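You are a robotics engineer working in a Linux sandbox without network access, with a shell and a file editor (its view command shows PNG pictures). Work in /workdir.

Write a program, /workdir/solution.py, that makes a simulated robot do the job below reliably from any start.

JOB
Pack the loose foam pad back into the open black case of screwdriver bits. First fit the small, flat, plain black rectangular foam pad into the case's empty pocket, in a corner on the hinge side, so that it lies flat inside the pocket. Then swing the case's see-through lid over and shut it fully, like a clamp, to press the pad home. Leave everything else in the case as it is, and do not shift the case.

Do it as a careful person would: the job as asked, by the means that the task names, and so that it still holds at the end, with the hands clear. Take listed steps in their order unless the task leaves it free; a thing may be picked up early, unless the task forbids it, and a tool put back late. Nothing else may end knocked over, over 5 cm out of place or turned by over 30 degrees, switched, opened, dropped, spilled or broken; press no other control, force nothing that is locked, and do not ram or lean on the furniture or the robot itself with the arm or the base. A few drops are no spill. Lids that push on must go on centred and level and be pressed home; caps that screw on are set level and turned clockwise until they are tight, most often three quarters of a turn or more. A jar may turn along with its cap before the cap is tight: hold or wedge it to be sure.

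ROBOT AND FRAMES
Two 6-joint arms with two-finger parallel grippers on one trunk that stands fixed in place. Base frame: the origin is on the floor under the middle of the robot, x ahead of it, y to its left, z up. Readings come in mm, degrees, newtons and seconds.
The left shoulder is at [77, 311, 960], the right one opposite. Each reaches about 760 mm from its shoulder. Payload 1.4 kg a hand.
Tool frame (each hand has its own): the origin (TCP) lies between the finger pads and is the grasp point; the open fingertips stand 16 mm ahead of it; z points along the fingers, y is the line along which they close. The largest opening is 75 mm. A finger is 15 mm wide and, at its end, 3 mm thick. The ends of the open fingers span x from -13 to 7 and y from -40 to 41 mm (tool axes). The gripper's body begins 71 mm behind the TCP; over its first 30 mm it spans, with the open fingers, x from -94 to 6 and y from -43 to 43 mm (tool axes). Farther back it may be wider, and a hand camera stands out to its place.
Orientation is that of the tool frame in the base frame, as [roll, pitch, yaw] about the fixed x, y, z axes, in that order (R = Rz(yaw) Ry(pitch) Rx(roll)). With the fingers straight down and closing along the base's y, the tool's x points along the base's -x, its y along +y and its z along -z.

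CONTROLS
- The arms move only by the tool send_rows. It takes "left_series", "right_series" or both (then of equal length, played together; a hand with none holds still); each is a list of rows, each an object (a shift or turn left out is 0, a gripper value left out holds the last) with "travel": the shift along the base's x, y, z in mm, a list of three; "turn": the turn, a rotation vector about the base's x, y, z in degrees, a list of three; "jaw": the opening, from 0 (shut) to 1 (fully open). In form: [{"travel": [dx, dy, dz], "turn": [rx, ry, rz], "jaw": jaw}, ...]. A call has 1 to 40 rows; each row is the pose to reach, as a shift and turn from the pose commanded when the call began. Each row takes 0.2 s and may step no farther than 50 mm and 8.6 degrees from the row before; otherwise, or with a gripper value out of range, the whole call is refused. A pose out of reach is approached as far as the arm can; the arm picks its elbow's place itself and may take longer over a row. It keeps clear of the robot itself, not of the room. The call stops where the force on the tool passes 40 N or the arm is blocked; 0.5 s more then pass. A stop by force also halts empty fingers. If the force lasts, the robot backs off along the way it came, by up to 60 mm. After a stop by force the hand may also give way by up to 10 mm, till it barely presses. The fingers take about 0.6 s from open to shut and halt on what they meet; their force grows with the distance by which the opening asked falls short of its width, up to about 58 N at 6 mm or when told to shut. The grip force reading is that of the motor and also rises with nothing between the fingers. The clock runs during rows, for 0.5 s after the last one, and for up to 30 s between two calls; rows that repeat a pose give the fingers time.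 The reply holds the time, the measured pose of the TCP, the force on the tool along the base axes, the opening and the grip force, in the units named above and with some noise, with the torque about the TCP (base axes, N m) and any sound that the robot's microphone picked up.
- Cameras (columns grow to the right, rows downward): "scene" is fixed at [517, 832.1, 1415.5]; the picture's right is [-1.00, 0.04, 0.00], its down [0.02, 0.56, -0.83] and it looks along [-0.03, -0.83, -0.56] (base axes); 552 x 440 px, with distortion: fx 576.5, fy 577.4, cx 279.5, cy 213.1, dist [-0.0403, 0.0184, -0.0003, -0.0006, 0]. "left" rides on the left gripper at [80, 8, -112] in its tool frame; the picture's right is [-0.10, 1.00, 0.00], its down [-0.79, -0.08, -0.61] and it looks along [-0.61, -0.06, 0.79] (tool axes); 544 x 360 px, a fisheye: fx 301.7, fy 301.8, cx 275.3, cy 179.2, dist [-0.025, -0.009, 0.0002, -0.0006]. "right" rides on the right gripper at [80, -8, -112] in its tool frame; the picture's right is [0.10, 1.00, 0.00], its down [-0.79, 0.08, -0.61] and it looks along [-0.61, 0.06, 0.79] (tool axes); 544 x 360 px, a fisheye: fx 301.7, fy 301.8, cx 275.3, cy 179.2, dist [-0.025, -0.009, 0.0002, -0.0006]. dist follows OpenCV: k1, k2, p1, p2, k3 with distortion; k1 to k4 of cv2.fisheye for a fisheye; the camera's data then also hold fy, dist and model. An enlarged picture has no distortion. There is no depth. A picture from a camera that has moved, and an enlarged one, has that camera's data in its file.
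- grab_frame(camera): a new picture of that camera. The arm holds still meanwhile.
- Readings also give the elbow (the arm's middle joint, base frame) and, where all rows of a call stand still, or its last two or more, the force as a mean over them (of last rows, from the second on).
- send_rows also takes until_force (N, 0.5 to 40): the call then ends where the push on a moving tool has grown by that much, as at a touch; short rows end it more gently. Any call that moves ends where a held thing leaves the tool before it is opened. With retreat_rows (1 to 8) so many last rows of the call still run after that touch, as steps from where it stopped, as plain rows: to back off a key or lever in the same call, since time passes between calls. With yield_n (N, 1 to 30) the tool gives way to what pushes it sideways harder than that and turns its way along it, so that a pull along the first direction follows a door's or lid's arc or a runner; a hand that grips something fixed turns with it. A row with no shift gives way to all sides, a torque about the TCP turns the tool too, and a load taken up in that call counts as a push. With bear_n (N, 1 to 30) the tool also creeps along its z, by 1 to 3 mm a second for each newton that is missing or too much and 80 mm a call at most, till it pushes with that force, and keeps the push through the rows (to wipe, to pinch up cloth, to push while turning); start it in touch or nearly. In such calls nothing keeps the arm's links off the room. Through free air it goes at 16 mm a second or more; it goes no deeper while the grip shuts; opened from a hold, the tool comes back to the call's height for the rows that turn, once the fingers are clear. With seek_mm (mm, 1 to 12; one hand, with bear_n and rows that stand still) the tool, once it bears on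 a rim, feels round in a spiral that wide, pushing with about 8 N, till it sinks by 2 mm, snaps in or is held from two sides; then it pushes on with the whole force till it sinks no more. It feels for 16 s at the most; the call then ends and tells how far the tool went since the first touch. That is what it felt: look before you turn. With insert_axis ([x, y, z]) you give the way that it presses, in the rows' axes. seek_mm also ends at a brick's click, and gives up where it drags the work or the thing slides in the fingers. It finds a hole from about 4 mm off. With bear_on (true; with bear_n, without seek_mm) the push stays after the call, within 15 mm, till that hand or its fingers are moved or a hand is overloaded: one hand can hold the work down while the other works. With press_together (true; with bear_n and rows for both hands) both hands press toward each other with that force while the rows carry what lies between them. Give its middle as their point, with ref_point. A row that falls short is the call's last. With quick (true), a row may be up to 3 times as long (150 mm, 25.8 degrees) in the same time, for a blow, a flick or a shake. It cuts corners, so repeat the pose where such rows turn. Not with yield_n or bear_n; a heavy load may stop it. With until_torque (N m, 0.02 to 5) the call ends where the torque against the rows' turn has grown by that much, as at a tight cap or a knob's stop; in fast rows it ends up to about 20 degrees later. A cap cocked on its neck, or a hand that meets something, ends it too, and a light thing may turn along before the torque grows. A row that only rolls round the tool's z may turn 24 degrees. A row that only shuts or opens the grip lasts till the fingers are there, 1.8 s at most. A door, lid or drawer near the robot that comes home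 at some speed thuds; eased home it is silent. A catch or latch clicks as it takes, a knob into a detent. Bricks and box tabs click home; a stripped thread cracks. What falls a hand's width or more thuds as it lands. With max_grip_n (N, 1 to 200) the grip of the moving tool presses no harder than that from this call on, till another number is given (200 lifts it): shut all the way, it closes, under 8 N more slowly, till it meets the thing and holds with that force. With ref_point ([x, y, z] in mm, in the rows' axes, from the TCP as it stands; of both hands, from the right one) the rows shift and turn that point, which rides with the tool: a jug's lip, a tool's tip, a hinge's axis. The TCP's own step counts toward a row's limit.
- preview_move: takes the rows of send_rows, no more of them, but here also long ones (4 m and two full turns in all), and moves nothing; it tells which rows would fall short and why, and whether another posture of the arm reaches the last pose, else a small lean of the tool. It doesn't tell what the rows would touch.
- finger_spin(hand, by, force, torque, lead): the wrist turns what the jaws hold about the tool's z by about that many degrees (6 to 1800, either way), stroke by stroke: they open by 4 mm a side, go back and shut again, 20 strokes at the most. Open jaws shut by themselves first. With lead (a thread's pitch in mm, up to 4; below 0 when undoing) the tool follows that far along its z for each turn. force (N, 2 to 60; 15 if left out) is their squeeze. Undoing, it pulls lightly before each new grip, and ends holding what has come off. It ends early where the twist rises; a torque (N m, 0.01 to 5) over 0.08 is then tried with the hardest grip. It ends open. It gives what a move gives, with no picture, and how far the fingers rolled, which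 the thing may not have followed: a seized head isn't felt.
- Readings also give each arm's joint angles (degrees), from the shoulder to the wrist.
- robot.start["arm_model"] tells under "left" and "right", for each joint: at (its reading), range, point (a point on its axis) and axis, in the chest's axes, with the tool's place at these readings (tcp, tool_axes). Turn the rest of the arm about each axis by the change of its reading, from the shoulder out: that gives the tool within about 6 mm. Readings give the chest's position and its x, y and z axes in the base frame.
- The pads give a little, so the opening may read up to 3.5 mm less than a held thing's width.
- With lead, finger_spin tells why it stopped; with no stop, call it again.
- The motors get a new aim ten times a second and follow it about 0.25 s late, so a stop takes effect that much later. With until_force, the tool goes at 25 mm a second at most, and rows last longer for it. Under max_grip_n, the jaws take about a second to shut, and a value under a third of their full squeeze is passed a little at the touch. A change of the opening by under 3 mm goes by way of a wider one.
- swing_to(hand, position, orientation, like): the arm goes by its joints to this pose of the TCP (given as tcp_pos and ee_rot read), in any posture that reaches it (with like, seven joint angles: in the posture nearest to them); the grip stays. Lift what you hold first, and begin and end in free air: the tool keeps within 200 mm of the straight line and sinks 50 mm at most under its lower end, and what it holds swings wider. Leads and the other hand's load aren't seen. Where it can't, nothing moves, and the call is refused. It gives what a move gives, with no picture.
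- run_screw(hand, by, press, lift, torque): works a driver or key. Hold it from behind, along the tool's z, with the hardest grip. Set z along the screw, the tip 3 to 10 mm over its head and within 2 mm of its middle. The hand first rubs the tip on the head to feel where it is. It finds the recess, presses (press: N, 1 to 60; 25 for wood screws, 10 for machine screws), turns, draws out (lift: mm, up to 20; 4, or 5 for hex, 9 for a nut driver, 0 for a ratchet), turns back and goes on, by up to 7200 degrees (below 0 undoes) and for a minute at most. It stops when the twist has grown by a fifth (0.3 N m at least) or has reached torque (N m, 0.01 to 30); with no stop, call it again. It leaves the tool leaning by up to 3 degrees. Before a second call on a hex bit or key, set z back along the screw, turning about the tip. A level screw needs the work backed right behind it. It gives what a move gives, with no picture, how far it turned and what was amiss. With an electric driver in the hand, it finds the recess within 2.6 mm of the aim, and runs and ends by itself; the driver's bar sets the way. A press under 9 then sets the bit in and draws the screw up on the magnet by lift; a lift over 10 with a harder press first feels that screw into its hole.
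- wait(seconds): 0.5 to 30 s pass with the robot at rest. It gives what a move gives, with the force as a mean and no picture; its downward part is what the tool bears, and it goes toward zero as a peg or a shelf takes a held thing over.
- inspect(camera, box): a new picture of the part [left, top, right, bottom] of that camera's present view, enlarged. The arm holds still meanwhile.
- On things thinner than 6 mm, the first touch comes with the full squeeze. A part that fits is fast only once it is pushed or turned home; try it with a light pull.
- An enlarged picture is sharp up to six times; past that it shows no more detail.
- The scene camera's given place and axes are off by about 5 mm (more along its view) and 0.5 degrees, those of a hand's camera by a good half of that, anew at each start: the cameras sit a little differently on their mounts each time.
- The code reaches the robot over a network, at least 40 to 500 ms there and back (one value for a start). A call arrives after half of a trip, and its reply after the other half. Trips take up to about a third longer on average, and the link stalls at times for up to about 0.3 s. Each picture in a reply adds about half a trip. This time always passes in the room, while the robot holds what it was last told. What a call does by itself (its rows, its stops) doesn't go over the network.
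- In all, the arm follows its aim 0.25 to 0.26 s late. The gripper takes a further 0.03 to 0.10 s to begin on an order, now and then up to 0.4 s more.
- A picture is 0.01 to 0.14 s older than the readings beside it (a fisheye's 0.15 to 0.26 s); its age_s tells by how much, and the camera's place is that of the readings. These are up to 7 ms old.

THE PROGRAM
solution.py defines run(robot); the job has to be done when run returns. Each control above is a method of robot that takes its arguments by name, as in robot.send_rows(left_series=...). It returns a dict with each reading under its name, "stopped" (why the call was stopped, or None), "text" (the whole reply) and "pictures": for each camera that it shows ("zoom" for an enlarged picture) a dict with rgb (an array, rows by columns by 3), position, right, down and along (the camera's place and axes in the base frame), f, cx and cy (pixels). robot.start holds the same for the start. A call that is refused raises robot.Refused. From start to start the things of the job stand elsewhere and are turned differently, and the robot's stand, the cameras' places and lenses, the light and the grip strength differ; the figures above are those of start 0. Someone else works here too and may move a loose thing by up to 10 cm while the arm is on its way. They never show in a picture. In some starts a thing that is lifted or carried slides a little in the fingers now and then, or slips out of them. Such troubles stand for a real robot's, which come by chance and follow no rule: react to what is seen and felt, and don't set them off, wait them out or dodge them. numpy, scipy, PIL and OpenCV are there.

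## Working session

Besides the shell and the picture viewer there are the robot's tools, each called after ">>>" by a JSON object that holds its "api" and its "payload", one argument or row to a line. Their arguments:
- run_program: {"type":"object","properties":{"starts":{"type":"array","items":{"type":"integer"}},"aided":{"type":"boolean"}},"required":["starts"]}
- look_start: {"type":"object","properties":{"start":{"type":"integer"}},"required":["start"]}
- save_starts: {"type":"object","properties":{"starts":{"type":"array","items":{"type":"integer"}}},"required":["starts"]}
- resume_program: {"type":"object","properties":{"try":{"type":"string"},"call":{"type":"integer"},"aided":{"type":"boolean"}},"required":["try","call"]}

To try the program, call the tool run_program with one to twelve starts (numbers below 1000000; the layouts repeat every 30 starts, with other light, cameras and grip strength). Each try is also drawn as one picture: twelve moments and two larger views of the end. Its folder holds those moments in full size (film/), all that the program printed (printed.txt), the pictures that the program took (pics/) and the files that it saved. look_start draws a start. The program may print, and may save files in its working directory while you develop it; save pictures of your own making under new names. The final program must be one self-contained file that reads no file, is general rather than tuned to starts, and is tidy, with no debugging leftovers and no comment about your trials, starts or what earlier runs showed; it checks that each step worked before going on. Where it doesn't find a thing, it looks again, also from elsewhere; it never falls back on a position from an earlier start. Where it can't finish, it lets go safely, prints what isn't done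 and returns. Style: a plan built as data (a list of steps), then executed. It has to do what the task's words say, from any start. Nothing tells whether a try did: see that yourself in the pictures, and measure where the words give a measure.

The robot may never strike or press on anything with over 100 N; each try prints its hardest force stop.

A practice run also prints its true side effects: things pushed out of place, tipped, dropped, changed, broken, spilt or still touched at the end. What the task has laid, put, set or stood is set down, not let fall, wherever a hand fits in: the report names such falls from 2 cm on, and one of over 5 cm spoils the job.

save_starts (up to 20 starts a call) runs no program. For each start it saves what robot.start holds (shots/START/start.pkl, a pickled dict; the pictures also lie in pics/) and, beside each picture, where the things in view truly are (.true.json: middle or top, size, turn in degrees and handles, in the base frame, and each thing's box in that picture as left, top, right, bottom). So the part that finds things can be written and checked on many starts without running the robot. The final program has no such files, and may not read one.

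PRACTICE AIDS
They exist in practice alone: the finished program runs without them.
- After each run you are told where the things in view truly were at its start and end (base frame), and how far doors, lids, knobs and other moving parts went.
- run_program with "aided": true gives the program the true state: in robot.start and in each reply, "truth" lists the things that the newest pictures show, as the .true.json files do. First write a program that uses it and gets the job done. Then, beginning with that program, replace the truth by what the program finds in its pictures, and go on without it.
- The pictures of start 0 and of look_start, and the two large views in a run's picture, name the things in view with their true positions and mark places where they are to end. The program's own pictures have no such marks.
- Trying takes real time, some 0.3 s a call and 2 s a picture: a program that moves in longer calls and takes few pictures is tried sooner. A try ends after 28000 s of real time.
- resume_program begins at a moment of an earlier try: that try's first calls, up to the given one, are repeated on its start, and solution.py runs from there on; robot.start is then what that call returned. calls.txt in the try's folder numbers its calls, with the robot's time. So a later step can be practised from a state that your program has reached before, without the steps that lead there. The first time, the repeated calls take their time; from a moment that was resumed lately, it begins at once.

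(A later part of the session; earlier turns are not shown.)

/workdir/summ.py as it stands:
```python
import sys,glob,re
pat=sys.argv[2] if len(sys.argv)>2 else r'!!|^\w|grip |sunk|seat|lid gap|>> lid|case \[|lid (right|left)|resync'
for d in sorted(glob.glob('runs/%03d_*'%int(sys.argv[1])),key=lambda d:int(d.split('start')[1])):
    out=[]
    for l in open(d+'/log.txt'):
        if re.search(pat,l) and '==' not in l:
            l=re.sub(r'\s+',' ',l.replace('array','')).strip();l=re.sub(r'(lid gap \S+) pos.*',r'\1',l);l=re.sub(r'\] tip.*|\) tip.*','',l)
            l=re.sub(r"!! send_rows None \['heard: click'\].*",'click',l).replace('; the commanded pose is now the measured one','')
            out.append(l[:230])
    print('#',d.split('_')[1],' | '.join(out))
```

>>> {"api": "run_program", "payload": {
  "starts": [3,4,6],
  "aided": true
}}

```text
start 3: the program ran to its end; ended at 161 s after 108 calls; force stops 0; side effects: none; picture: runs/032_start3/film.png
truly, at the start (base frame, mm): foam pad middle [485.0, 139.0, 724.0], turned 109.0 degrees; bit case pocket top [492.0, -90.0, 723.0], turned -90.0 degrees; bit case lid middle [557.0, -150.0, 778.0], turned to 123.8 degrees (shut 0.0, open 180.0); plastic spudger middle [360.0, 510.0, 722.0], turned -94.0 degrees; blue brush middle [320.0, 513.0, 723.0], turned -82.0 degrees; alcohol pad middle [440.0, 500.0, 734.0], turned -90.0 degrees; bit case middle [471.0, -160.0, 731.0], turned -90.0 degrees; small opening pick middle [440.0, -89.0, 733.0], turned -90.0 degrees; microfibre cloth middle [374.0, 698.0, 721.0]; bit magnetiser middle [447.0, -90.0, 727.0], turned -90.0 degrees; power adapter middle [575.0, -150.0, 749.0], turned 0.0 degrees; star pillow middle [613.0, 745.0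, 755.0]
truly, at the end (base frame, mm): foam pad middle [493.0, -90.0, 727.0], turned 89.0 degrees; bit case pocket top [493.0, -90.0, 723.0], turned -90.0 degrees; bit case lid middle [469.0, -150.0, 753.0], turned to -0.0 degrees (shut 0.0, open 180.0); blue brush middle [320.0, 513.0, 723.0], turned -82.0 degrees; plastic spudger middle [360.0, 510.0, 722.0], turned -94.0 degrees; alcohol pad middle [440.0, 500.0, 734.0], turned -90.0 degrees; flat bit middle [433.0, -221.0, 737.0], turned -90.0 degrees; flat bit middle [433.0, -213.0, 737.0], turned -90.0 degrees; flat bit middle [445.0, -221.0, 737.0], turned -90.0 degrees; square bit middle [433.0, -205.0, 737.0], turned -90.0 degrees; flat bit middle [446.0, -213.0, 737.0], turned -90.0 degrees; flat bit middle [458.0, -221.0, 737.0], turned -90.0 degrees; square bit middle [433.0, -197.0, 737.0], turned -90.0 degrees; square bit middle [446.0, -205.0, 737.0], turned -90.0 degrees; flat bit middle [458.0, -213.0, 737.0], turned -90.0 degrees; flat bit middle [470.0, -221.0, 737.0], turned -90.0 degrees
truly, parts that move: bit case lid turns from 0 (shut) to 180 (open) degrees: 123.8 at the start, -0 to 123.8 on the way, -0 at the end

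start 4: the program ran to its end; ended at 187 s after 140 calls; force stops 0; side effects: none; picture: runs/032_start4/film.png
truly, at the start (base frame, mm): foam pad middle [510.0, 196.0, 724.0], turned -148.0 degrees; bit case pocket top [592.0, -40.0, 723.0], turned -90.0 degrees; bit case lid middle [657.0, -100.0, 778.0], turned to 123.8 degrees (shut 0.0, open 180.0); flat bit middle [533.0, -171.0, 737.0], turned -90.0 degrees; square bit middle [533.0, -139.0, 737.0], turned -90.0 degrees; flat bit middle [557.0, -163.0, 737.0], turned -90.0 degrees; blue brush middle [420.0, 563.0, 723.0], turned -82.0 degrees; square bit middle [582.0, -147.0, 737.0], turned -90.0 degrees; bit case middle [571.0, -110.0, 731.0], turned -90.0 degrees; flat bit middle [594.0, -163.0, 737.0], turned -90.0 degrees; small opening pick middle [540.0, -39.0, 733.0], turned -90.0 degrees; plastic spudger middle [460.0, 560.0, 722.0], turned -94.0 degrees; hex bit middle [594.0, -131.0, 737.0], turned -90.0 degrees; flat bit middle [606.0, -163.0, 737.0], turned -90.0 degrees; bit magnetiser middle [547.0, -40.0, 727.0], turned -90.0 degrees; square bit middle [606.0, -147.0, 737.0], turned -90.0 degrees
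truly, at the end (base frame, mm): foam pad middle [592.0, -39.0, 727.0], turned -90.0 degrees; bit case pocket top [592.0, -40.0, 723.0], turned -90.0 degrees; bit case lid middle [569.0, -100.0, 753.0], turned to -0.0 degrees (shut 0.0, open 180.0); blue brush middle [420.0, 563.0, 723.0], turned -82.0 degrees; plastic spudger middle [460.0, 560.0, 722.0], turned -94.0 degrees; alcohol pad middle [540.0, 550.0, 734.0], turned -90.0 degrees; flat bit middle [533.0, -171.0, 737.0], turned -90.0 degrees; flat bit middle [533.0, -163.0, 737.0], turned -90.0 degrees; flat bit middle [545.0, -170.0, 737.0], turned -90.0 degrees; square bit middle [533.0, -155.0, 737.0], turned -90.0 degrees; flat bit middle [545.0, -162.0, 737.0], turned -90.0 degrees; square bit middle [533.0, -146.0, 737.0], turned -90.0 degrees; flat bit middle [558.0, -170.0, 737.0], turned -90.0 degrees; square bit middle [545.0, -154.0, 737.0], turned -90.0 degrees; square bit middle [533.0, -138.0, 737.0], turned -90.0 degrees; flat bit middle [558.0, -162.0, 737.0], turned -90.0 degrees
truly, parts that move: bit case lid turns from 0 (shut) to 180 (open) degrees: 123.8 at the start, -0 to 123.9 on the way, -0 at the end
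bring the pad to the case: the pad needs another grip

start 6: the program ran to its end; ended at 183 s after 135 calls; force stops 0; side effects: none; picture: runs/032_start6/film.png
truly, at the start (base frame, mm): foam pad middle [514.0, 245.0, 724.0], turned 20.0 degrees; bit case pocket top [542.0, 10.0, 723.0], turned -90.0 degrees; bit case lid middle [607.0, -50.0, 778.0], turned to 123.8 degrees (shut 0.0, open 180.0); flat bit middle [483.0, -121.0, 737.0], turned -90.0 degrees; flat bit middle [483.0, -113.0, 737.0], turned -90.0 degrees; square bit middle [483.0, -97.0, 737.0], turned -90.0 degrees; flat bit middle [495.0, -121.0, 737.0], turned -90.0 degrees; flat bit middle [495.0, -113.0, 737.0], turned -90.0 degrees; square bit middle [495.0, -105.0, 737.0], turned -90.0 degrees; flat bit middle [508.0, -121.0, 737.0], turned -90.0 degrees; flat bit middle [507.0, -113.0, 737.0], turned -90.0 degrees; square bit middle [507.0, -105.0, 737.0], turned -90.0 degrees; square bit middle [507.0, -97.0, 737.0], turned -90.0 degrees; square bit middle [508.0, -89.0, 737.0], turned -90.0 degrees; flat bit middle [520.0, -121.0, 737.0], turned -90.0 degrees; hex bit middle [508.0, -73.0, 737.0], turned -90.0 degrees
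truly, at the end (base frame, mm): foam pad middle [542.0, 9.0, 727.0], turned 90.0 degrees; bit case pocket top [542.0, 10.0, 723.0], turned -90.0 degrees; bit case lid middle [518.0, -50.0, 753.0], turned to -0.0 degrees (shut 0.0, open 180.0); blue brush middle [370.0, 613.0, 723.0], turned -82.0 degrees; plastic spudger middle [410.0, 610.0, 722.0], turned -94.0 degrees; alcohol pad middle [490.0, 600.0, 734.0], turned -90.0 degrees; flat bit middle [483.0, -121.0, 737.0], turned -90.0 degrees; flat bit middle [483.0, -113.0, 737.0], turned -90.0 degrees; flat bit middle [495.0, -121.0, 737.0], turned -90.0 degrees; flat bit middle [495.0, -113.0, 737.0], turned -90.0 degrees; square bit middle [483.0, -105.0, 737.0], turned -90.0 degrees; flat bit middle [507.0, -121.0, 737.0], turned -90.0 degrees; solid state drive middle [470.0, -700.0, 727.0], turned -92.0 degrees; laptop battery middle [380.0, -740.0, 728.0], turned -89.0 degrees; square bit middle [495.0, -105.0, 737.0], turned -90.0 degrees; square bit middle [483.0, -97.0, 737.0], turned -90.0 degrees
truly, parts that move: bit case lid turns from 0 (shut) to 180 (open) degrees: 123.8 at the start, -0 to 123.8 on the way, -0 at the end
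grip the pad: the pad is not where it should be
```

```bash
cd /workdir && sed -i 's/^FORCE_PRESS=.*/FORCE_PRESS=[0]*99/' lib.py && python summ.py 32 '!!|^\w|grip |sunk|seat|lid gap|>> lid|front|lid (right|left)'
```

```text
# start3 grip right 38 True | grip along -0.1 height 4.8 cant 1.7 gap 29.9 force 11.7 | grip along 0.4 height 4.3 cant 1.0 gap 29.9 force 11.3 | overhang 4.3 sunk 3.9 | seat tips at [-8.24 -2.03 13.02] | seat tips at [-3.13 1.41 13.27] | lid right 8 | lid right 8 | >> lid behind (123.4, [520.0, -150.0, 742.0] | >> lid swept (16.7, [520.0, -151.0, 742.0] | click | front pos [494.1 -92.7 715.59] rot [-0.43 0.4 ] hd -0.2 share 1.00 | lid gap 1.4 | >> lid pressed (-0.0, [520.0, -150.0, 742.0] | front pos [495.47 -91.37 715.94] rot [-0.19 0.21] hd -0.4 share 0.95 | lid gap 1.2
# start4 grip left 20 False | grip along 0.4 height 3.8 cant 0.0 gap 30.2 force 13.9 | bring the pad to the case: the pad needs another grip | grip right 38 True | grip along 0.8 height 4.5 cant 0.0 gap 30.3 force 12.2 | grip along 0.9 height 4.5 cant 0.0 gap 30.3 force 12.2 | overhang 4.5 sunk 3.5 | seat tips at [-7.11 -2.89 14.21] | seat tips at [-3.55 1.17 13.98] | lid right 30 | lid right 30 | >> lid behind (123.8, [619.0, -100.0, 742.0] | >> lid swept (17.8, [619.0, -100.0, 742.0] | click | front pos [592.7 -43.34 717.19] rot [-0.1 0.22] hd 0.0 share 0.93 | lid gap 1.8 | >> lid pressed (-0.0, [620.0, -100.0, 742.0] | front pos [593.51 -44.11 716.87] rot [-0.08 0.27] hd -0.2 share 0.92 | lid gap 1.7
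# start6 grip left 38 True | grip the pad: the pad is not where it should be | grip left 38 True | grip along 2.8 height 3.5 cant 1.5 gap 30.2 force 13.2 | grip along 2.7 height 5.0 cant 1.0 gap 30.3 force 14.0 | grip along 2.7 height 5.1 cant 1.3 gap 30.3 force 14.1 | overhang 5.1 sunk 2.2 | seat tips at [-4.97 -3.19 13.67] | seat tips at [-7.02 1.25 14.03] | lid right 20 | lid right 20 | >> lid behind (123.4, [570.0, -50.0, 742.0] | >> lid swept (16.1, [570.0, -50.0, 742.0] | click | front pos [540.64 7.22 719.2 ] rot [-0.24 0.61] hd 0.0 share 0.97 | lid gap 1.8 | >> lid pressed (-0.0, [569.0, -50.0, 742.0] | front pos [541.94 7.1 719.17] rot [-0.34 0.59] hd -0.5 share 0.99 | lid gap 1.5
```

>>> {"api": "run_program", "payload": {
  "starts": [33,34,35,36,37,38,39,40,41,42,43,44]
}}

```text
start 33: the program ran to its end; ended at 125 s after 86 calls; force stops 0; side effects: none; picture: runs/033_start33/film.png
truly, at the start (base frame, mm): foam pad middle [485.0, 139.0, 724.0], turned 109.0 degrees; bit case pocket top [492.0, -90.0, 723.0], turned -90.0 degrees; bit case lid middle [557.0, -150.0, 778.0], turned to 123.8 degrees (shut 0.0, open 180.0); blue brush middle [320.0, 513.0, 723.0], turned -82.0 degrees; plastic spudger middle [360.0, 510.0, 722.0], turned -94.0 degrees; small opening pick middle [440.0, -89.0, 733.0], turned -90.0 degrees; bit magnetiser middle [447.0, -90.0, 727.0], turned -90.0 degrees; alcohol pad middle [440.0, 500.0, 734.0], turned -90.0 degrees; bit case middle [471.0, -160.0, 731.0], turned -90.0 degrees; power adapter middle [575.0, -150.0, 749.0], turned 0.0 degrees; microfibre cloth middle [374.0, 698.0, 721.0]
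truly, at the end (base frame, mm): foam pad middle [493.0, -89.0, 727.0], turned 89.0 degrees; bit case pocket top [494.0, -90.0, 723.0], turned -90.0 degrees; bit case lid middle [470.0, -150.0, 753.0], turned to -0.0 degrees (shut 0.0, open 180.0); blue brush middle [320.0, 513.0, 723.0], turned -82.0 degrees; plastic spudger middle [360.0, 510.0, 722.0], turned -94.0 degrees; alcohol pad middle [440.0, 500.0, 734.0], turned -90.0 degrees; flat bit middle [433.0, -220.0, 737.0], turned -90.0 degrees; flat bit middle [433.0, -212.0, 737.0], turned -90.0 degrees; flat bit middle [446.0, -220.0, 737.0], turned -90.0 degrees; square bit middle [434.0, -204.0, 737.0], turned -90.0 degrees; flat bit middle [446.0, -212.0, 737.0], turned -90.0 degrees; flat bit middle [458.0, -220.0, 737.0], turned -91.0 degrees; square bit middle [434.0, -196.0, 737.0], turned -90.0 degrees; square bit middle [446.0, -204.0, 737.0], turned -90.0 degrees; flat bit middle [458.0, -212.0, 737.0], turned -91.0 degrees; flat bit middle [470.0, -220.0, 737.0], turned -91.0 degrees
truly, parts that move: bit case lid turns from 0 (shut) to 180 (open) degrees: 123.8 at the start, -0 to 123.8 on the way, -0 at the end

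start 34: the program ran to its end; ended at 224 s after 137 calls; force stops 0; side effects: none; picture: runs/033_start34/film.png
truly, at the start (base frame, mm): foam pad middle [510.0, 196.0, 724.0], turned -148.0 degrees; bit case pocket top [592.0, -40.0, 723.0], turned -90.0 degrees; bit case lid middle [657.0, -100.0, 778.0], turned to 123.8 degrees (shut 0.0, open 180.0); blue brush middle [420.0, 563.0, 723.0], turned -82.0 degrees; plastic spudger middle [460.0, 560.0, 722.0], turned -94.0 degrees; alcohol pad middle [540.0, 550.0, 734.0], turned -90.0 degrees; small opening pick middle [540.0, -39.0, 733.0], turned -90.0 degrees; microfibre cloth middle [474.0, 748.0, 721.0]; bit magnetiser middle [547.0, -40.0, 727.0], turned -90.0 degrees; bit case middle [571.0, -110.0, 731.0], turned -90.0 degrees; power adapter middle [675.0, -100.0, 749.0], turned 0.0 degrees
truly, at the end (base frame, mm): foam pad middle [593.0, -40.0, 727.0], turned -91.0 degrees; bit case pocket top [593.0, -40.0, 723.0], turned -90.0 degrees; bit case lid middle [569.0, -100.0, 753.0], turned to -0.0 degrees (shut 0.0, open 180.0); blue brush middle [420.0, 563.0, 723.0], turned -82.0 degrees; plastic spudger middle [460.0, 560.0, 722.0], turned -94.0 degrees; alcohol pad middle [540.0, 550.0, 734.0], turned -90.0 degrees; flat bit middle [533.0, -170.0, 737.0], turned -90.0 degrees; flat bit middle [533.0, -162.0, 737.0], turned -90.0 degrees; flat bit middle [545.0, -170.0, 737.0], turned -90.0 degrees; square bit middle [533.0, -154.0, 737.0], turned -90.0 degrees; flat bit middle [545.0, -162.0, 737.0], turned -90.0 degrees; square bit middle [533.0, -146.0, 737.0], turned -90.0 degrees; flat bit middle [558.0, -170.0, 737.0], turned -90.0 degrees; square bit middle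 [545.0, -154.0, 737.0], turned -90.0 degrees; square bit middle [533.0, -138.0, 737.0], turned -90.0 degrees; flat bit middle [558.0, -162.0, 737.0], turned -90.0 degrees
truly, parts that move: bit case lid turns from 0 (shut) to 180 (open) degrees: 123.8 at the start, -0 to 123.8 on the way, -0 at the end
bring the pad to the case: the pad needs another grip

start 35: the program ran to its end; ended at 167 s after 134 calls; force stops 0; side effects: none; picture: runs/033_start35/film.png
truly, at the start (base frame, mm): foam pad middle [521.0, -6.0, 724.0], turned -123.0 degrees; bit case pocket top [542.0, -90.0, 723.0], turned -90.0 degrees; bit case lid middle [607.0, -150.0, 778.0], turned to 123.8 degrees (shut 0.0, open 180.0); small opening pick middle [490.0, -89.0, 733.0], turned -90.0 degrees; bit case middle [521.0, -160.0, 731.0], turned -90.0 degrees; bit magnetiser middle [497.0, -90.0, 727.0], turned -90.0 degrees; power adapter middle [625.0, -150.0, 749.0], turned 0.0 degrees
truly, at the end (base frame, mm): foam pad middle [544.0, -90.0, 727.0], turned -91.0 degrees; bit case pocket top [544.0, -90.0, 723.0], turned -90.0 degrees; bit case lid middle [520.0, -150.0, 753.0], turned to -0.0 degrees (shut 0.0, open 180.0); blue brush middle [370.0, 513.0, 723.0], turned -82.0 degrees; plastic spudger middle [410.0, 510.0, 722.0], turned -94.0 degrees; alcohol pad middle [490.0, 500.0, 734.0], turned -90.0 degrees; flat bit middle [484.0, -220.0, 737.0], turned -90.0 degrees; flat bit middle [484.0, -212.0, 737.0], turned -90.0 degrees; flat bit middle [497.0, -220.0, 737.0], turned -90.0 degrees; square bit middle [484.0, -204.0, 737.0], turned -90.0 degrees; flat bit middle [497.0, -212.0, 737.0], turned -90.0 degrees; square bit middle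 [484.0, -196.0, 737.0], turned -90.0 degrees; flat bit middle [509.0, -220.0, 737.0], turned -90.0 degrees; square bit middle [497.0, -204.0, 737.0], turned -90.0 degrees; flat bit middle [509.0, -212.0, 737.0], turned -90.0 degrees; square bit middle [484.0, -188.0, 737.0], turned -90.0 degrees
truly, parts that move: bit case lid turns from 0 (shut) to 180 (open) degrees: 123.8 at the start, -0 to 124 on the way, -0 at the end

start 36: the program ran to its end; ended at 145 s after 95 calls; force stops 0; side effects: none; picture: runs/033_start36/film.png
truly, at the start (base frame, mm): foam pad middle [514.0, 245.0, 724.0], turned 20.0 degrees; bit case pocket top [542.0, 10.0, 723.0], turned -90.0 degrees; bit case lid middle [607.0, -50.0, 778.0], turned to 123.8 degrees (shut 0.0, open 180.0); blue brush middle [370.0, 613.0, 723.0], turned -82.0 degrees; square bit middle [483.0, -97.0, 737.0], turned -90.0 degrees; square bit middle [483.0, -105.0, 737.0], turned -90.0 degrees; square bit middle [483.0, -89.0, 737.0], turned -90.0 degrees; flat bit middle [483.0, -113.0, 737.0], turned -90.0 degrees; hex bit middle [483.0, -81.0, 737.0], turned -90.0 degrees; flat bit middle [483.0, -121.0, 737.0], turned -90.0 degrees; hex bit middle [483.0, -73.0, 737.0], turned -90.0 degrees; hex bit middle [483.0, -65.0, 737.0], turned -90.0 degrees; star bit middle [483.0, -57.0, 737.0], turned -90.0 degrees; star bit middle [483.0, -49.0, 737.0], turned -90.0 degrees; star bit middle [483.0, -41.0, 737.0], turned -90.0 degrees; plastic spudger middle [410.0, 610.0, 722.0], turned -94.0 degrees
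truly, at the end (base frame, mm): foam pad middle [541.0, 10.0, 727.0], turned 90.0 degrees; bit case pocket top [542.0, 10.0, 723.0], turned -90.0 degrees; bit case lid middle [519.0, -50.0, 753.0], turned to -0.0 degrees (shut 0.0, open 180.0); blue brush middle [370.0, 613.0, 723.0], turned -82.0 degrees; plastic spudger middle [410.0, 610.0, 722.0], turned -94.0 degrees; alcohol pad middle [490.0, 600.0, 734.0], turned -90.0 degrees; flat bit middle [483.0, -121.0, 737.0], turned -90.0 degrees; flat bit middle [483.0, -113.0, 737.0], turned -90.0 degrees; flat bit middle [495.0, -121.0, 737.0], turned -90.0 degrees; square bit middle [483.0, -105.0, 737.0], turned -90.0 degrees; flat bit middle [495.0, -113.0, 737.0], turned -90.0 degrees; flat bit middle [507.0, -121.0, 737.0], turned -90.0 degrees; solid state drive middle [470.0, -700.0, 727.0], turned -92.0 degrees; square bit middle [495.0, -105.0, 737.0], turned -90.0 degrees; laptop battery middle [380.0, -740.0, 728.0], turned -89.0 degrees; square bit middle [483.0, -97.0, 737.0], turned -90.0 degrees
truly, parts that move: bit case lid turns from 0 (shut) to 180 (open) degrees: 123.8 at the start, -0 to 123.8 on the way, -0 at the end

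start 37: the program ran to its end; ended at 110 s after 83 calls; force stops 0; side effects: none; picture: runs/033_start37/film.png
truly, at the start (base frame, mm): foam pad middle [471.0, 242.0, 724.0], turned -127.0 degrees; bit case pocket top [492.0, -40.0, 723.0], turned -90.0 degrees; bit case lid middle [557.0, -100.0, 778.0], turned to 123.8 degrees (shut 0.0, open 180.0); blue brush middle [320.0, 563.0, 723.0], turned -82.0 degrees; plastic spudger middle [360.0, 560.0, 722.0], turned -94.0 degrees; alcohol pad middle [440.0, 550.0, 734.0], turned -90.0 degrees; small opening pick middle [440.0, -39.0, 733.0], turned -90.0 degrees; bit case middle [471.0, -110.0, 731.0], turned -90.0 degrees; bit magnetiser middle [447.0, -40.0, 727.0], turned -90.0 degrees; power adapter middle [575.0, -100.0, 749.0], turned 0.0 degrees; microfibre cloth middle [374.0, 748.0, 721.0]
truly, at the end (base frame, mm): foam pad middle [492.0, -39.0, 727.0], turned -90.0 degrees; bit case pocket top [493.0, -40.0, 723.0], turned -90.0 degrees; bit case lid middle [469.0, -100.0, 753.0], turned to -0.0 degrees (shut 0.0, open 180.0); blue brush middle [320.0, 563.0, 723.0], turned -82.0 degrees; plastic spudger middle [360.0, 560.0, 722.0], turned -94.0 degrees; alcohol pad middle [440.0, 550.0, 734.0], turned -90.0 degrees; flat bit middle [433.0, -171.0, 737.0], turned -90.0 degrees; flat bit middle [445.0, -171.0, 737.0], turned -90.0 degrees; flat bit middle [433.0, -163.0, 737.0], turned -90.0 degrees; flat bit middle [457.0, -171.0, 737.0], turned -90.0 degrees; flat bit middle [445.0, -163.0, 737.0], turned -90.0 degrees; square bit middle [433.0, -155.0, 737.0], turned -90.0 degrees; flat bit middle [457.0, -163.0, 737.0], turned -90.0 degrees; square bit middle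 [445.0, -155.0, 737.0], turned -90.0 degrees; flat bit middle [470.0, -171.0, 737.0], turned -90.0 degrees; square bit middle [433.0, -147.0, 737.0], turned -90.0 degrees
truly, parts that move: bit case lid turns from 0 (shut) to 180 (open) degrees: 123.8 at the start, -0 to 123.8 on the way, -0 at the end

start 38: the program ran to its end; ended at 122 s after 93 calls; force stops 0; side effects: none; picture: runs/033_start38/film.png
truly, at the start (base frame, mm): foam pad middle [457.0, 83.0, 724.0], turned -114.0 degrees; bit case pocket top [542.0, -90.0, 723.0], turned -90.0 degrees; bit case lid middle [607.0, -150.0, 778.0], turned to 123.8 degrees (shut 0.0, open 180.0); bit case middle [521.0, -160.0, 731.0], turned -90.0 degrees; blue brush middle [370.0, 513.0, 723.0], turned -82.0 degrees; hex bit middle [556.0, -181.0, 737.0], turned -90.0 degrees; star bit middle [544.0, -141.0, 737.0], turned -90.0 degrees; small opening pick middle [490.0, -89.0, 733.0], turned -90.0 degrees; plastic spudger middle [410.0, 510.0, 722.0], turned -94.0 degrees; bit magnetiser middle [497.0, -90.0, 727.0], turned -90.0 degrees; alcohol pad middle [490.0, 500.0, 734.0], turned -90.0 degrees; power adapter middle [625.0, -150.0, 749.0], turned 0.0 degrees; microfibre cloth middle [424.0, 698.0, 721.0]
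truly, at the end (base frame, mm): foam pad middle [542.0, -89.0, 727.0], turned -91.0 degrees; bit case pocket top [543.0, -90.0, 723.0], turned -90.0 degrees; bit case lid middle [519.0, -150.0, 753.0], turned to -0.0 degrees (shut 0.0, open 180.0); blue brush middle [370.0, 513.0, 723.0], turned -82.0 degrees; plastic spudger middle [410.0, 510.0, 722.0], turned -94.0 degrees; alcohol pad middle [490.0, 500.0, 734.0], turned -90.0 degrees; flat bit middle [483.0, -220.0, 737.0], turned -90.0 degrees; flat bit middle [483.0, -212.0, 737.0], turned -90.0 degrees; flat bit middle [495.0, -220.0, 737.0], turned -90.0 degrees; square bit middle [483.0, -204.0, 737.0], turned -90.0 degrees; flat bit middle [495.0, -212.0, 737.0], turned -90.0 degrees; square bit middle [483.0, -196.0, 737.0], turned -90.0 degrees; flat bit middle [508.0, -220.0, 737.0], turned -90.0 degrees; square bit middle [496.0, -204.0, 737.0], turned -90.0 degrees; flat bit middle [508.0, -212.0, 737.0], turned -90.0 degrees; square bit middle [483.0, -188.0, 737.0], turned -90.0 degrees
truly, parts that move: bit case lid turns from 0 (shut) to 180 (open) degrees: 123.8 at the start, -0 to 123.9 on the way, -0 at the end

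start 39: the program ran to its end; ended at 118 s after 89 calls; force stops 0; side effects: none; picture: runs/033_start39/film.png
truly, at the start (base frame, mm): foam pad middle [468.0, 124.0, 724.0], turned -86.0 degrees; bit case pocket top [542.0, -90.0, 723.0], turned -90.0 degrees; bit case lid middle [607.0, -150.0, 778.0], turned to 123.8 degrees (shut 0.0, open 180.0); small opening pick middle [490.0, -89.0, 733.0], turned -90.0 degrees; bit case middle [521.0, -160.0, 731.0], turned -90.0 degrees; bit magnetiser middle [497.0, -90.0, 727.0], turned -90.0 degrees; power adapter middle [625.0, -150.0, 749.0], turned 0.0 degrees
truly, at the end (base frame, mm): foam pad middle [544.0, -90.0, 727.0], turned -90.0 degrees; bit case pocket top [544.0, -90.0, 723.0], turned -91.0 degrees; bit case lid middle [520.0, -149.0, 753.0], turned to -0.0 degrees (shut 0.0, open 180.0); blue brush middle [370.0, 513.0, 723.0], turned -82.0 degrees; plastic spudger middle [410.0, 510.0, 722.0], turned -94.0 degrees; alcohol pad middle [490.0, 500.0, 734.0], turned -90.0 degrees; flat bit middle [483.0, -220.0, 737.0], turned -91.0 degrees; flat bit middle [483.0, -212.0, 737.0], turned -91.0 degrees; flat bit middle [495.0, -220.0, 737.0], turned -91.0 degrees; square bit middle [483.0, -204.0, 737.0], turned -91.0 degrees; flat bit middle [496.0, -212.0, 737.0], turned -91.0 degrees; square bit middle [483.0, -196.0, 737.0], turned -91.0 degrees; flat bit middle [508.0, -220.0, 737.0], turned -91.0 degrees; square bit middle [496.0, -204.0, 737.0], turned -91.0 degrees; flat bit middle [508.0, -212.0, 737.0], turned -91.0 degrees; square bit middle [484.0, -188.0, 737.0], turned -91.0 degrees
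truly, parts that move: bit case lid turns from 0 (shut) to 180 (open) degrees: 123.8 at the start, -0 to 123.9 on the way, -0 at the end

start 40: the program ran to its end; ended at 183 s after 110 calls; force stops 0; side effects: none; picture: runs/033_start40/film.png
truly, at the start (base frame, mm): foam pad middle [553.0, 239.0, 724.0], turned -6.0 degrees; bit case pocket top [542.0, 10.0, 723.0], turned -90.0 degrees; bit case lid middle [607.0, -50.0, 778.0], turned to 123.8 degrees (shut 0.0, open 180.0); blue brush middle [370.0, 613.0, 723.0], turned -82.0 degrees; plastic spudger middle [410.0, 610.0, 722.0], turned -94.0 degrees; alcohol pad middle [490.0, 600.0, 734.0], turned -90.0 degrees; bit case middle [521.0, -60.0, 731.0], turned -90.0 degrees; small opening pick middle [490.0, 11.0, 733.0], turned -90.0 degrees; bit magnetiser middle [497.0, 10.0, 727.0], turned -90.0 degrees; power adapter middle [625.0, -50.0, 749.0], turned 0.0 degrees; microfibre cloth middle [424.0, 798.0, 721.0]
truly, at the end (base frame, mm): foam pad middle [542.0, 10.0, 727.0], turned 90.0 degrees; bit case pocket top [543.0, 10.0, 723.0], turned -90.0 degrees; bit case lid middle [519.0, -50.0, 753.0], turned to -0.0 degrees (shut 0.0, open 180.0); blue brush middle [370.0, 613.0, 723.0], turned -82.0 degrees; plastic spudger middle [410.0, 610.0, 722.0], turned -94.0 degrees; alcohol pad middle [490.0, 600.0, 734.0], turned -90.0 degrees; flat bit middle [483.0, -121.0, 737.0], turned -90.0 degrees; flat bit middle [483.0, -113.0, 737.0], turned -90.0 degrees; flat bit middle [495.0, -121.0, 737.0], turned -90.0 degrees; square bit middle [483.0, -105.0, 737.0], turned -90.0 degrees; flat bit middle [495.0, -113.0, 737.0], turned -90.0 degrees; flat bit middle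 [508.0, -121.0, 737.0], turned -90.0 degrees; square bit middle [495.0, -105.0, 737.0], turned -90.0 degrees; square bit middle [483.0, -97.0, 737.0], turned -90.0 degrees; flat bit middle [508.0, -113.0, 737.0], turned -90.0 degrees; flat bit middle [520.0, -121.0, 737.0], turned -90.0 degrees
truly, parts that move: bit case lid turns from 0 (shut) to 180 (open) degrees: 123.8 at the start, -0 to 123.8 on the way, -0 at the end
grip the pad: the pad is not where it should be

start 41: the program ran to its end; ended at 147 s after 88 calls; force stops 0; side effects: none; picture: runs/033_start41/film.png
truly, at the start (base frame, mm): foam pad middle [459.0, 183.0, 724.0], turned -20.0 degrees; bit case pocket top [542.0, -40.0, 723.0], turned -90.0 degrees; bit case lid middle [607.0, -100.0, 778.0], turned to 123.8 degrees (shut 0.0, open 180.0); blue brush middle [370.0, 563.0, 723.0], turned -82.0 degrees; plastic spudger middle [410.0, 560.0, 722.0], turned -94.0 degrees; alcohol pad middle [490.0, 550.0, 734.0], turned -90.0 degrees; bit case middle [521.0, -110.0, 731.0], turned -90.0 degrees; small opening pick middle [490.0, -39.0, 733.0], turned -90.0 degrees; bit magnetiser middle [497.0, -40.0, 727.0], turned -90.0 degrees; power adapter middle [625.0, -100.0, 749.0], turned 0.0 degrees; microfibre cloth middle [424.0, 748.0, 721.0]
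truly, at the end (base frame, mm): foam pad middle [543.0, -40.0, 727.0], turned -90.0 degrees; bit case pocket top [544.0, -40.0, 723.0], turned -90.0 degrees; bit case lid middle [519.0, -99.0, 753.0], turned to -0.0 degrees (shut 0.0, open 180.0); blue brush middle [370.0, 563.0, 723.0], turned -82.0 degrees; plastic spudger middle [410.0, 560.0, 722.0], turned -94.0 degrees; alcohol pad middle [490.0, 550.0, 734.0], turned -90.0 degrees; flat bit middle [483.0, -170.0, 737.0], turned -90.0 degrees; flat bit middle [483.0, -162.0, 737.0], turned -90.0 degrees; flat bit middle [495.0, -170.0, 737.0], turned -90.0 degrees; square bit middle [483.0, -154.0, 737.0], turned -90.0 degrees; flat bit middle [496.0, -162.0, 737.0], turned -90.0 degrees; flat bit middle [508.0, -170.0, 737.0], turned -90.0 degrees; square bit middle [483.0, -146.0, 737.0], turned -90.0 degrees; square bit middle [496.0, -154.0, 737.0], turned -90.0 degrees; flat bit middle [508.0, -162.0, 737.0], turned -90.0 degrees; flat bit middle [520.0, -170.0, 737.0], turned -90.0 degrees
truly, parts that move: bit case lid turns from 0 (shut) to 180 (open) degrees: 123.8 at the start, -0 to 123.9 on the way, -0 at the end

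start 42: the program ran to its end; ended at 121 s after 91 calls; force stops 0; side effects: none; picture: runs/033_start42/film.png
truly, at the start (base frame, mm): foam pad middle [490.0, 101.0, 724.0], turned 84.0 degrees; bit case pocket top [542.0, -90.0, 723.0], turned -90.0 degrees; bit case lid middle [607.0, -150.0, 778.0], turned to 123.8 degrees (shut 0.0, open 180.0); blue brush middle [370.0, 513.0, 723.0], turned -82.0 degrees; plastic spudger middle [410.0, 510.0, 722.0], turned -94.0 degrees; alcohol pad middle [490.0, 500.0, 734.0], turned -90.0 degrees; microfibre cloth middle [424.0, 698.0, 721.0]; bit case middle [521.0, -160.0, 731.0], turned -90.0 degrees; small opening pick middle [490.0, -89.0, 733.0], turned -90.0 degrees; bit magnetiser middle [497.0, -90.0, 727.0], turned -90.0 degrees; power adapter middle [625.0, -150.0, 749.0], turned 0.0 degrees; star pillow middle [663.0, 745.0, 755.0]
truly, at the end (base frame, mm): foam pad middle [542.0, -91.0, 727.0], turned 89.0 degrees; bit case pocket top [543.0, -90.0, 723.0], turned -90.0 degrees; bit case lid middle [519.0, -150.0, 753.0], turned to -0.0 degrees (shut 0.0, open 180.0); blue brush middle [370.0, 513.0, 723.0], turned -82.0 degrees; plastic spudger middle [410.0, 510.0, 722.0], turned -94.0 degrees; alcohol pad middle [490.0, 500.0, 734.0], turned -90.0 degrees; flat bit middle [483.0, -220.0, 737.0], turned -90.0 degrees; flat bit middle [483.0, -212.0, 737.0], turned -90.0 degrees; flat bit middle [495.0, -220.0, 737.0], turned -90.0 degrees; square bit middle [483.0, -204.0, 737.0], turned -90.0 degrees; flat bit middle [495.0, -212.0, 737.0], turned -90.0 degrees; square bit middle [483.0, -196.0, 737.0], turned -90.0 degrees; flat bit middle [508.0, -220.0, 737.0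], turned -90.0 degrees; square bit middle [495.0, -204.0, 737.0], turned -90.0 degrees; flat bit middle [508.0, -212.0, 737.0], turned -90.0 degrees; square bit middle [483.0, -188.0, 737.0], turned -90.0 degrees
truly, parts that move: bit case lid turns from 0 (shut) to 180 (open) degrees: 123.8 at the start, -0 to 123.8 on the way, -0 at the end

start 43: the program ran to its end; ended at 205 s after 141 calls; force stops 0; side effects: none; picture: runs/033_start43/film.png
truly, at the start (base frame, mm): foam pad middle [589.0, 187.0, 724.0], turned -49.0 degrees; bit case pocket top [592.0, 10.0, 723.0], turned -90.0 degrees; bit case lid middle [657.0, -50.0, 778.0], turned to 123.8 degrees (shut 0.0, open 180.0); blue brush middle [420.0, 613.0, 723.0], turned -82.0 degrees; plastic spudger middle [460.0, 610.0, 722.0], turned -94.0 degrees; alcohol pad middle [540.0, 600.0, 734.0], turned -90.0 degrees; small opening pick middle [540.0, 11.0, 733.0], turned -90.0 degrees; bit magnetiser middle [547.0, 10.0, 727.0], turned -90.0 degrees; bit case middle [571.0, -60.0, 731.0], turned -90.0 degrees
truly, at the end (base frame, mm): foam pad middle [592.0, 9.0, 727.0], turned -90.0 degrees; bit case pocket top [592.0, 10.0, 723.0], turned -90.0 degrees; bit case lid middle [568.0, -50.0, 753.0], turned to -0.0 degrees (shut 0.0, open 180.0); blue brush middle [420.0, 613.0, 723.0], turned -82.0 degrees; plastic spudger middle [460.0, 610.0, 722.0], turned -94.0 degrees; alcohol pad middle [540.0, 600.0, 734.0], turned -90.0 degrees; flat bit middle [533.0, -121.0, 737.0], turned -90.0 degrees; flat bit middle [533.0, -113.0, 737.0], turned -90.0 degrees; flat bit middle [545.0, -121.0, 737.0], turned -90.0 degrees; square bit middle [533.0, -105.0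, 737.0], turned -90.0 degrees; flat bit middle [545.0, -113.0, 737.0], turned -90.0 degrees; flat bit middle [557.0, -121.0, 737.0], turned -90.0 degrees; laptop battery middle [430.0, -740.0, 728.0], turned -89.0 degrees; square bit middle [533.0, -97.0, 737.0], turned -90.0 degrees
truly, parts that move: bit case lid turns from 0 (shut) to 180 (open) degrees: 123.8 at the start, -0 to 123.8 on the way, -0 at the end; near controller right stick turns from -22 (shut) to 22 (open) degrees: -0 at the start, -0 to -0 on the way, -0 at the end; near controller left stick turns from -22 (shut) to 22 (open) degrees: -0 at the start, -0 to -0 on the way, -0 at the end
grip the pad: the pad is not where it should be
bring the pad to the case: the pad needs another grip

start 44: the program ran to its end; ended at 155 s after 87 calls; force stops 0; side effects: none; picture: runs/033_start44/film.png
truly, at the start (base frame, mm): foam pad middle [394.0, 152.0, 724.0], turned 153.0 degrees; bit case pocket top [492.0, -40.0, 723.0], turned -90.0 degrees; bit case lid middle [557.0, -100.0, 778.0], turned to 123.8 degrees (shut 0.0, open 180.0); small opening pick middle [440.0, -39.0, 733.0], turned -90.0 degrees; bit magnetiser middle [447.0, -40.0, 727.0], turned -90.0 degrees; bit case middle [471.0, -110.0, 731.0], turned -90.0 degrees; power adapter middle [575.0, -100.0, 749.0], turned 0.0 degrees
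truly, at the end (base frame, mm): foam pad middle [493.0, -39.0, 727.0], turned 90.0 degrees; bit case pocket top [493.0, -39.0, 723.0], turned -90.0 degrees; bit case lid middle [469.0, -98.0, 753.0], turned to -0.0 degrees (shut 0.0, open 180.0); blue brush middle [320.0, 563.0, 723.0], turned -82.0 degrees; plastic spudger middle [360.0, 560.0, 722.0], turned -94.0 degrees; alcohol pad middle [440.0, 550.0, 734.0], turned -90.0 degrees; flat bit middle [433.0, -169.0, 737.0], turned -90.0 degrees; flat bit middle [446.0, -169.0, 737.0], turned -90.0 degrees; flat bit middle [433.0, -161.0, 737.0], turned -90.0 degrees; flat bit middle [446.0, -161.0, 737.0], turned -90.0 degrees; flat bit middle [458.0, -169.0, 737.0], turned -90.0 degrees; square bit middle [433.0, -153.0, 737.0], turned -90.0 degrees; flat bit middle [458.0, -161.0, 737.0], turned -90.0 degrees; square bit middle [446.0, -153.0, 737.0], turned -90.0 degrees; flat bit middle [470.0, -169.0, 737.0], turned -90.0 degrees; square bit middle [433.0, -145.0, 737.0], turned -90.0 degrees
truly, parts that move: bit case lid turns from 0 (shut) to 180 (open) degrees: 123.8 at the start, -0 to 123.8 on the way, -0 at the end
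```

```bash
cd /workdir && python summ.py 33 '!!|^\w|grip (right|left)|sunk|seat|lid gap|miss|resync' | sed 's/seat tips at //g; s/overhang/oh/g' | cut -c1-520
```

```text
# start33 grip right 38 True | miss 2.19 | miss 0.56 | oh 5.3 sunk 2.3 | [-8.2 -4.76 13.3 ] | [-4.32 1.76 13.49] | click
# start34 grip left 20 False | bring the pad to the case: the pad needs another grip | grip right 38 True | miss 3.21 | miss 0.74 | oh 4.2 sunk 4.0 | [-7.34 -1.88 13.45] | [-3.24 2.13 13.66] | click
# start35 grip right 23 True | miss 3.80 | miss 0.74 | oh 5.4 sunk 1.6 | oh 5.4 sunk 1.6 | miss 0.94 | oh 5.4 sunk 2.9 | [-8.74 -2.66 12.87] | [-3.9 3.32 13.15] | click
# start36 grip left 35 True | miss 0.64 | oh 6.3 sunk 2.6 | [-5.8 -3.48 12.62] | [-3.63 0.82 12.68] | click
# start37 grip left 35 True | miss 0.25 | oh 4.9 sunk 4.6 | [-6.56 -5.03 13.26] | [-4.79 2.01 13.18] | click
# start38 grip right 35 True | miss 3.62 | miss 0.64 | oh 6.3 sunk 3.5 | [-7.45 -4.5 13.81] | [-2.86 1.01 13.99] | click
# start39 grip right 38 True | miss 1.74 | miss 1.06 | oh 5.6 sunk 3.7 | [-6.89 -2.65 13.28] | [-5.52 0.37 13.25] | click
# start40 grip left 38 True | grip the pad: the pad is not where it should be | grip left 38 True | miss 0.43 | oh 5.1 sunk 4.3 | [-8.28 -3.87 13.15] | [-3.09 3.84 13.03] | click
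# start41 grip right 38 True | miss 2.63 | miss 0.24 | oh 5.9 sunk 3.9 | [-7.26 -2.46 13.68] | [-4.89 -0.8 13.3 ] | click
# start42 grip right 38 True | grip right 38 True | miss 0.21 | oh 4.0 sunk 3.7 | [-6.62 -4.23 12.73] | [-2.42 1.94 12.89] | click
# start43 grip left 38 True | grip the pad: the pad is not where it should be | grip left 35 True | bring the pad to the case: the pad needs another grip | grip left 35 True | miss 0.61 | oh 4.9 sunk 2.8 | [-4.71 -3.71 13.18] | [-3.9 1.12 13.14] | click
# start44 grip right 26 True | miss 0.83 | oh 4.9 sunk 4.4 | [-6. -4.17 13.71] | [-2.75 1.34 13.8 ] | click
```

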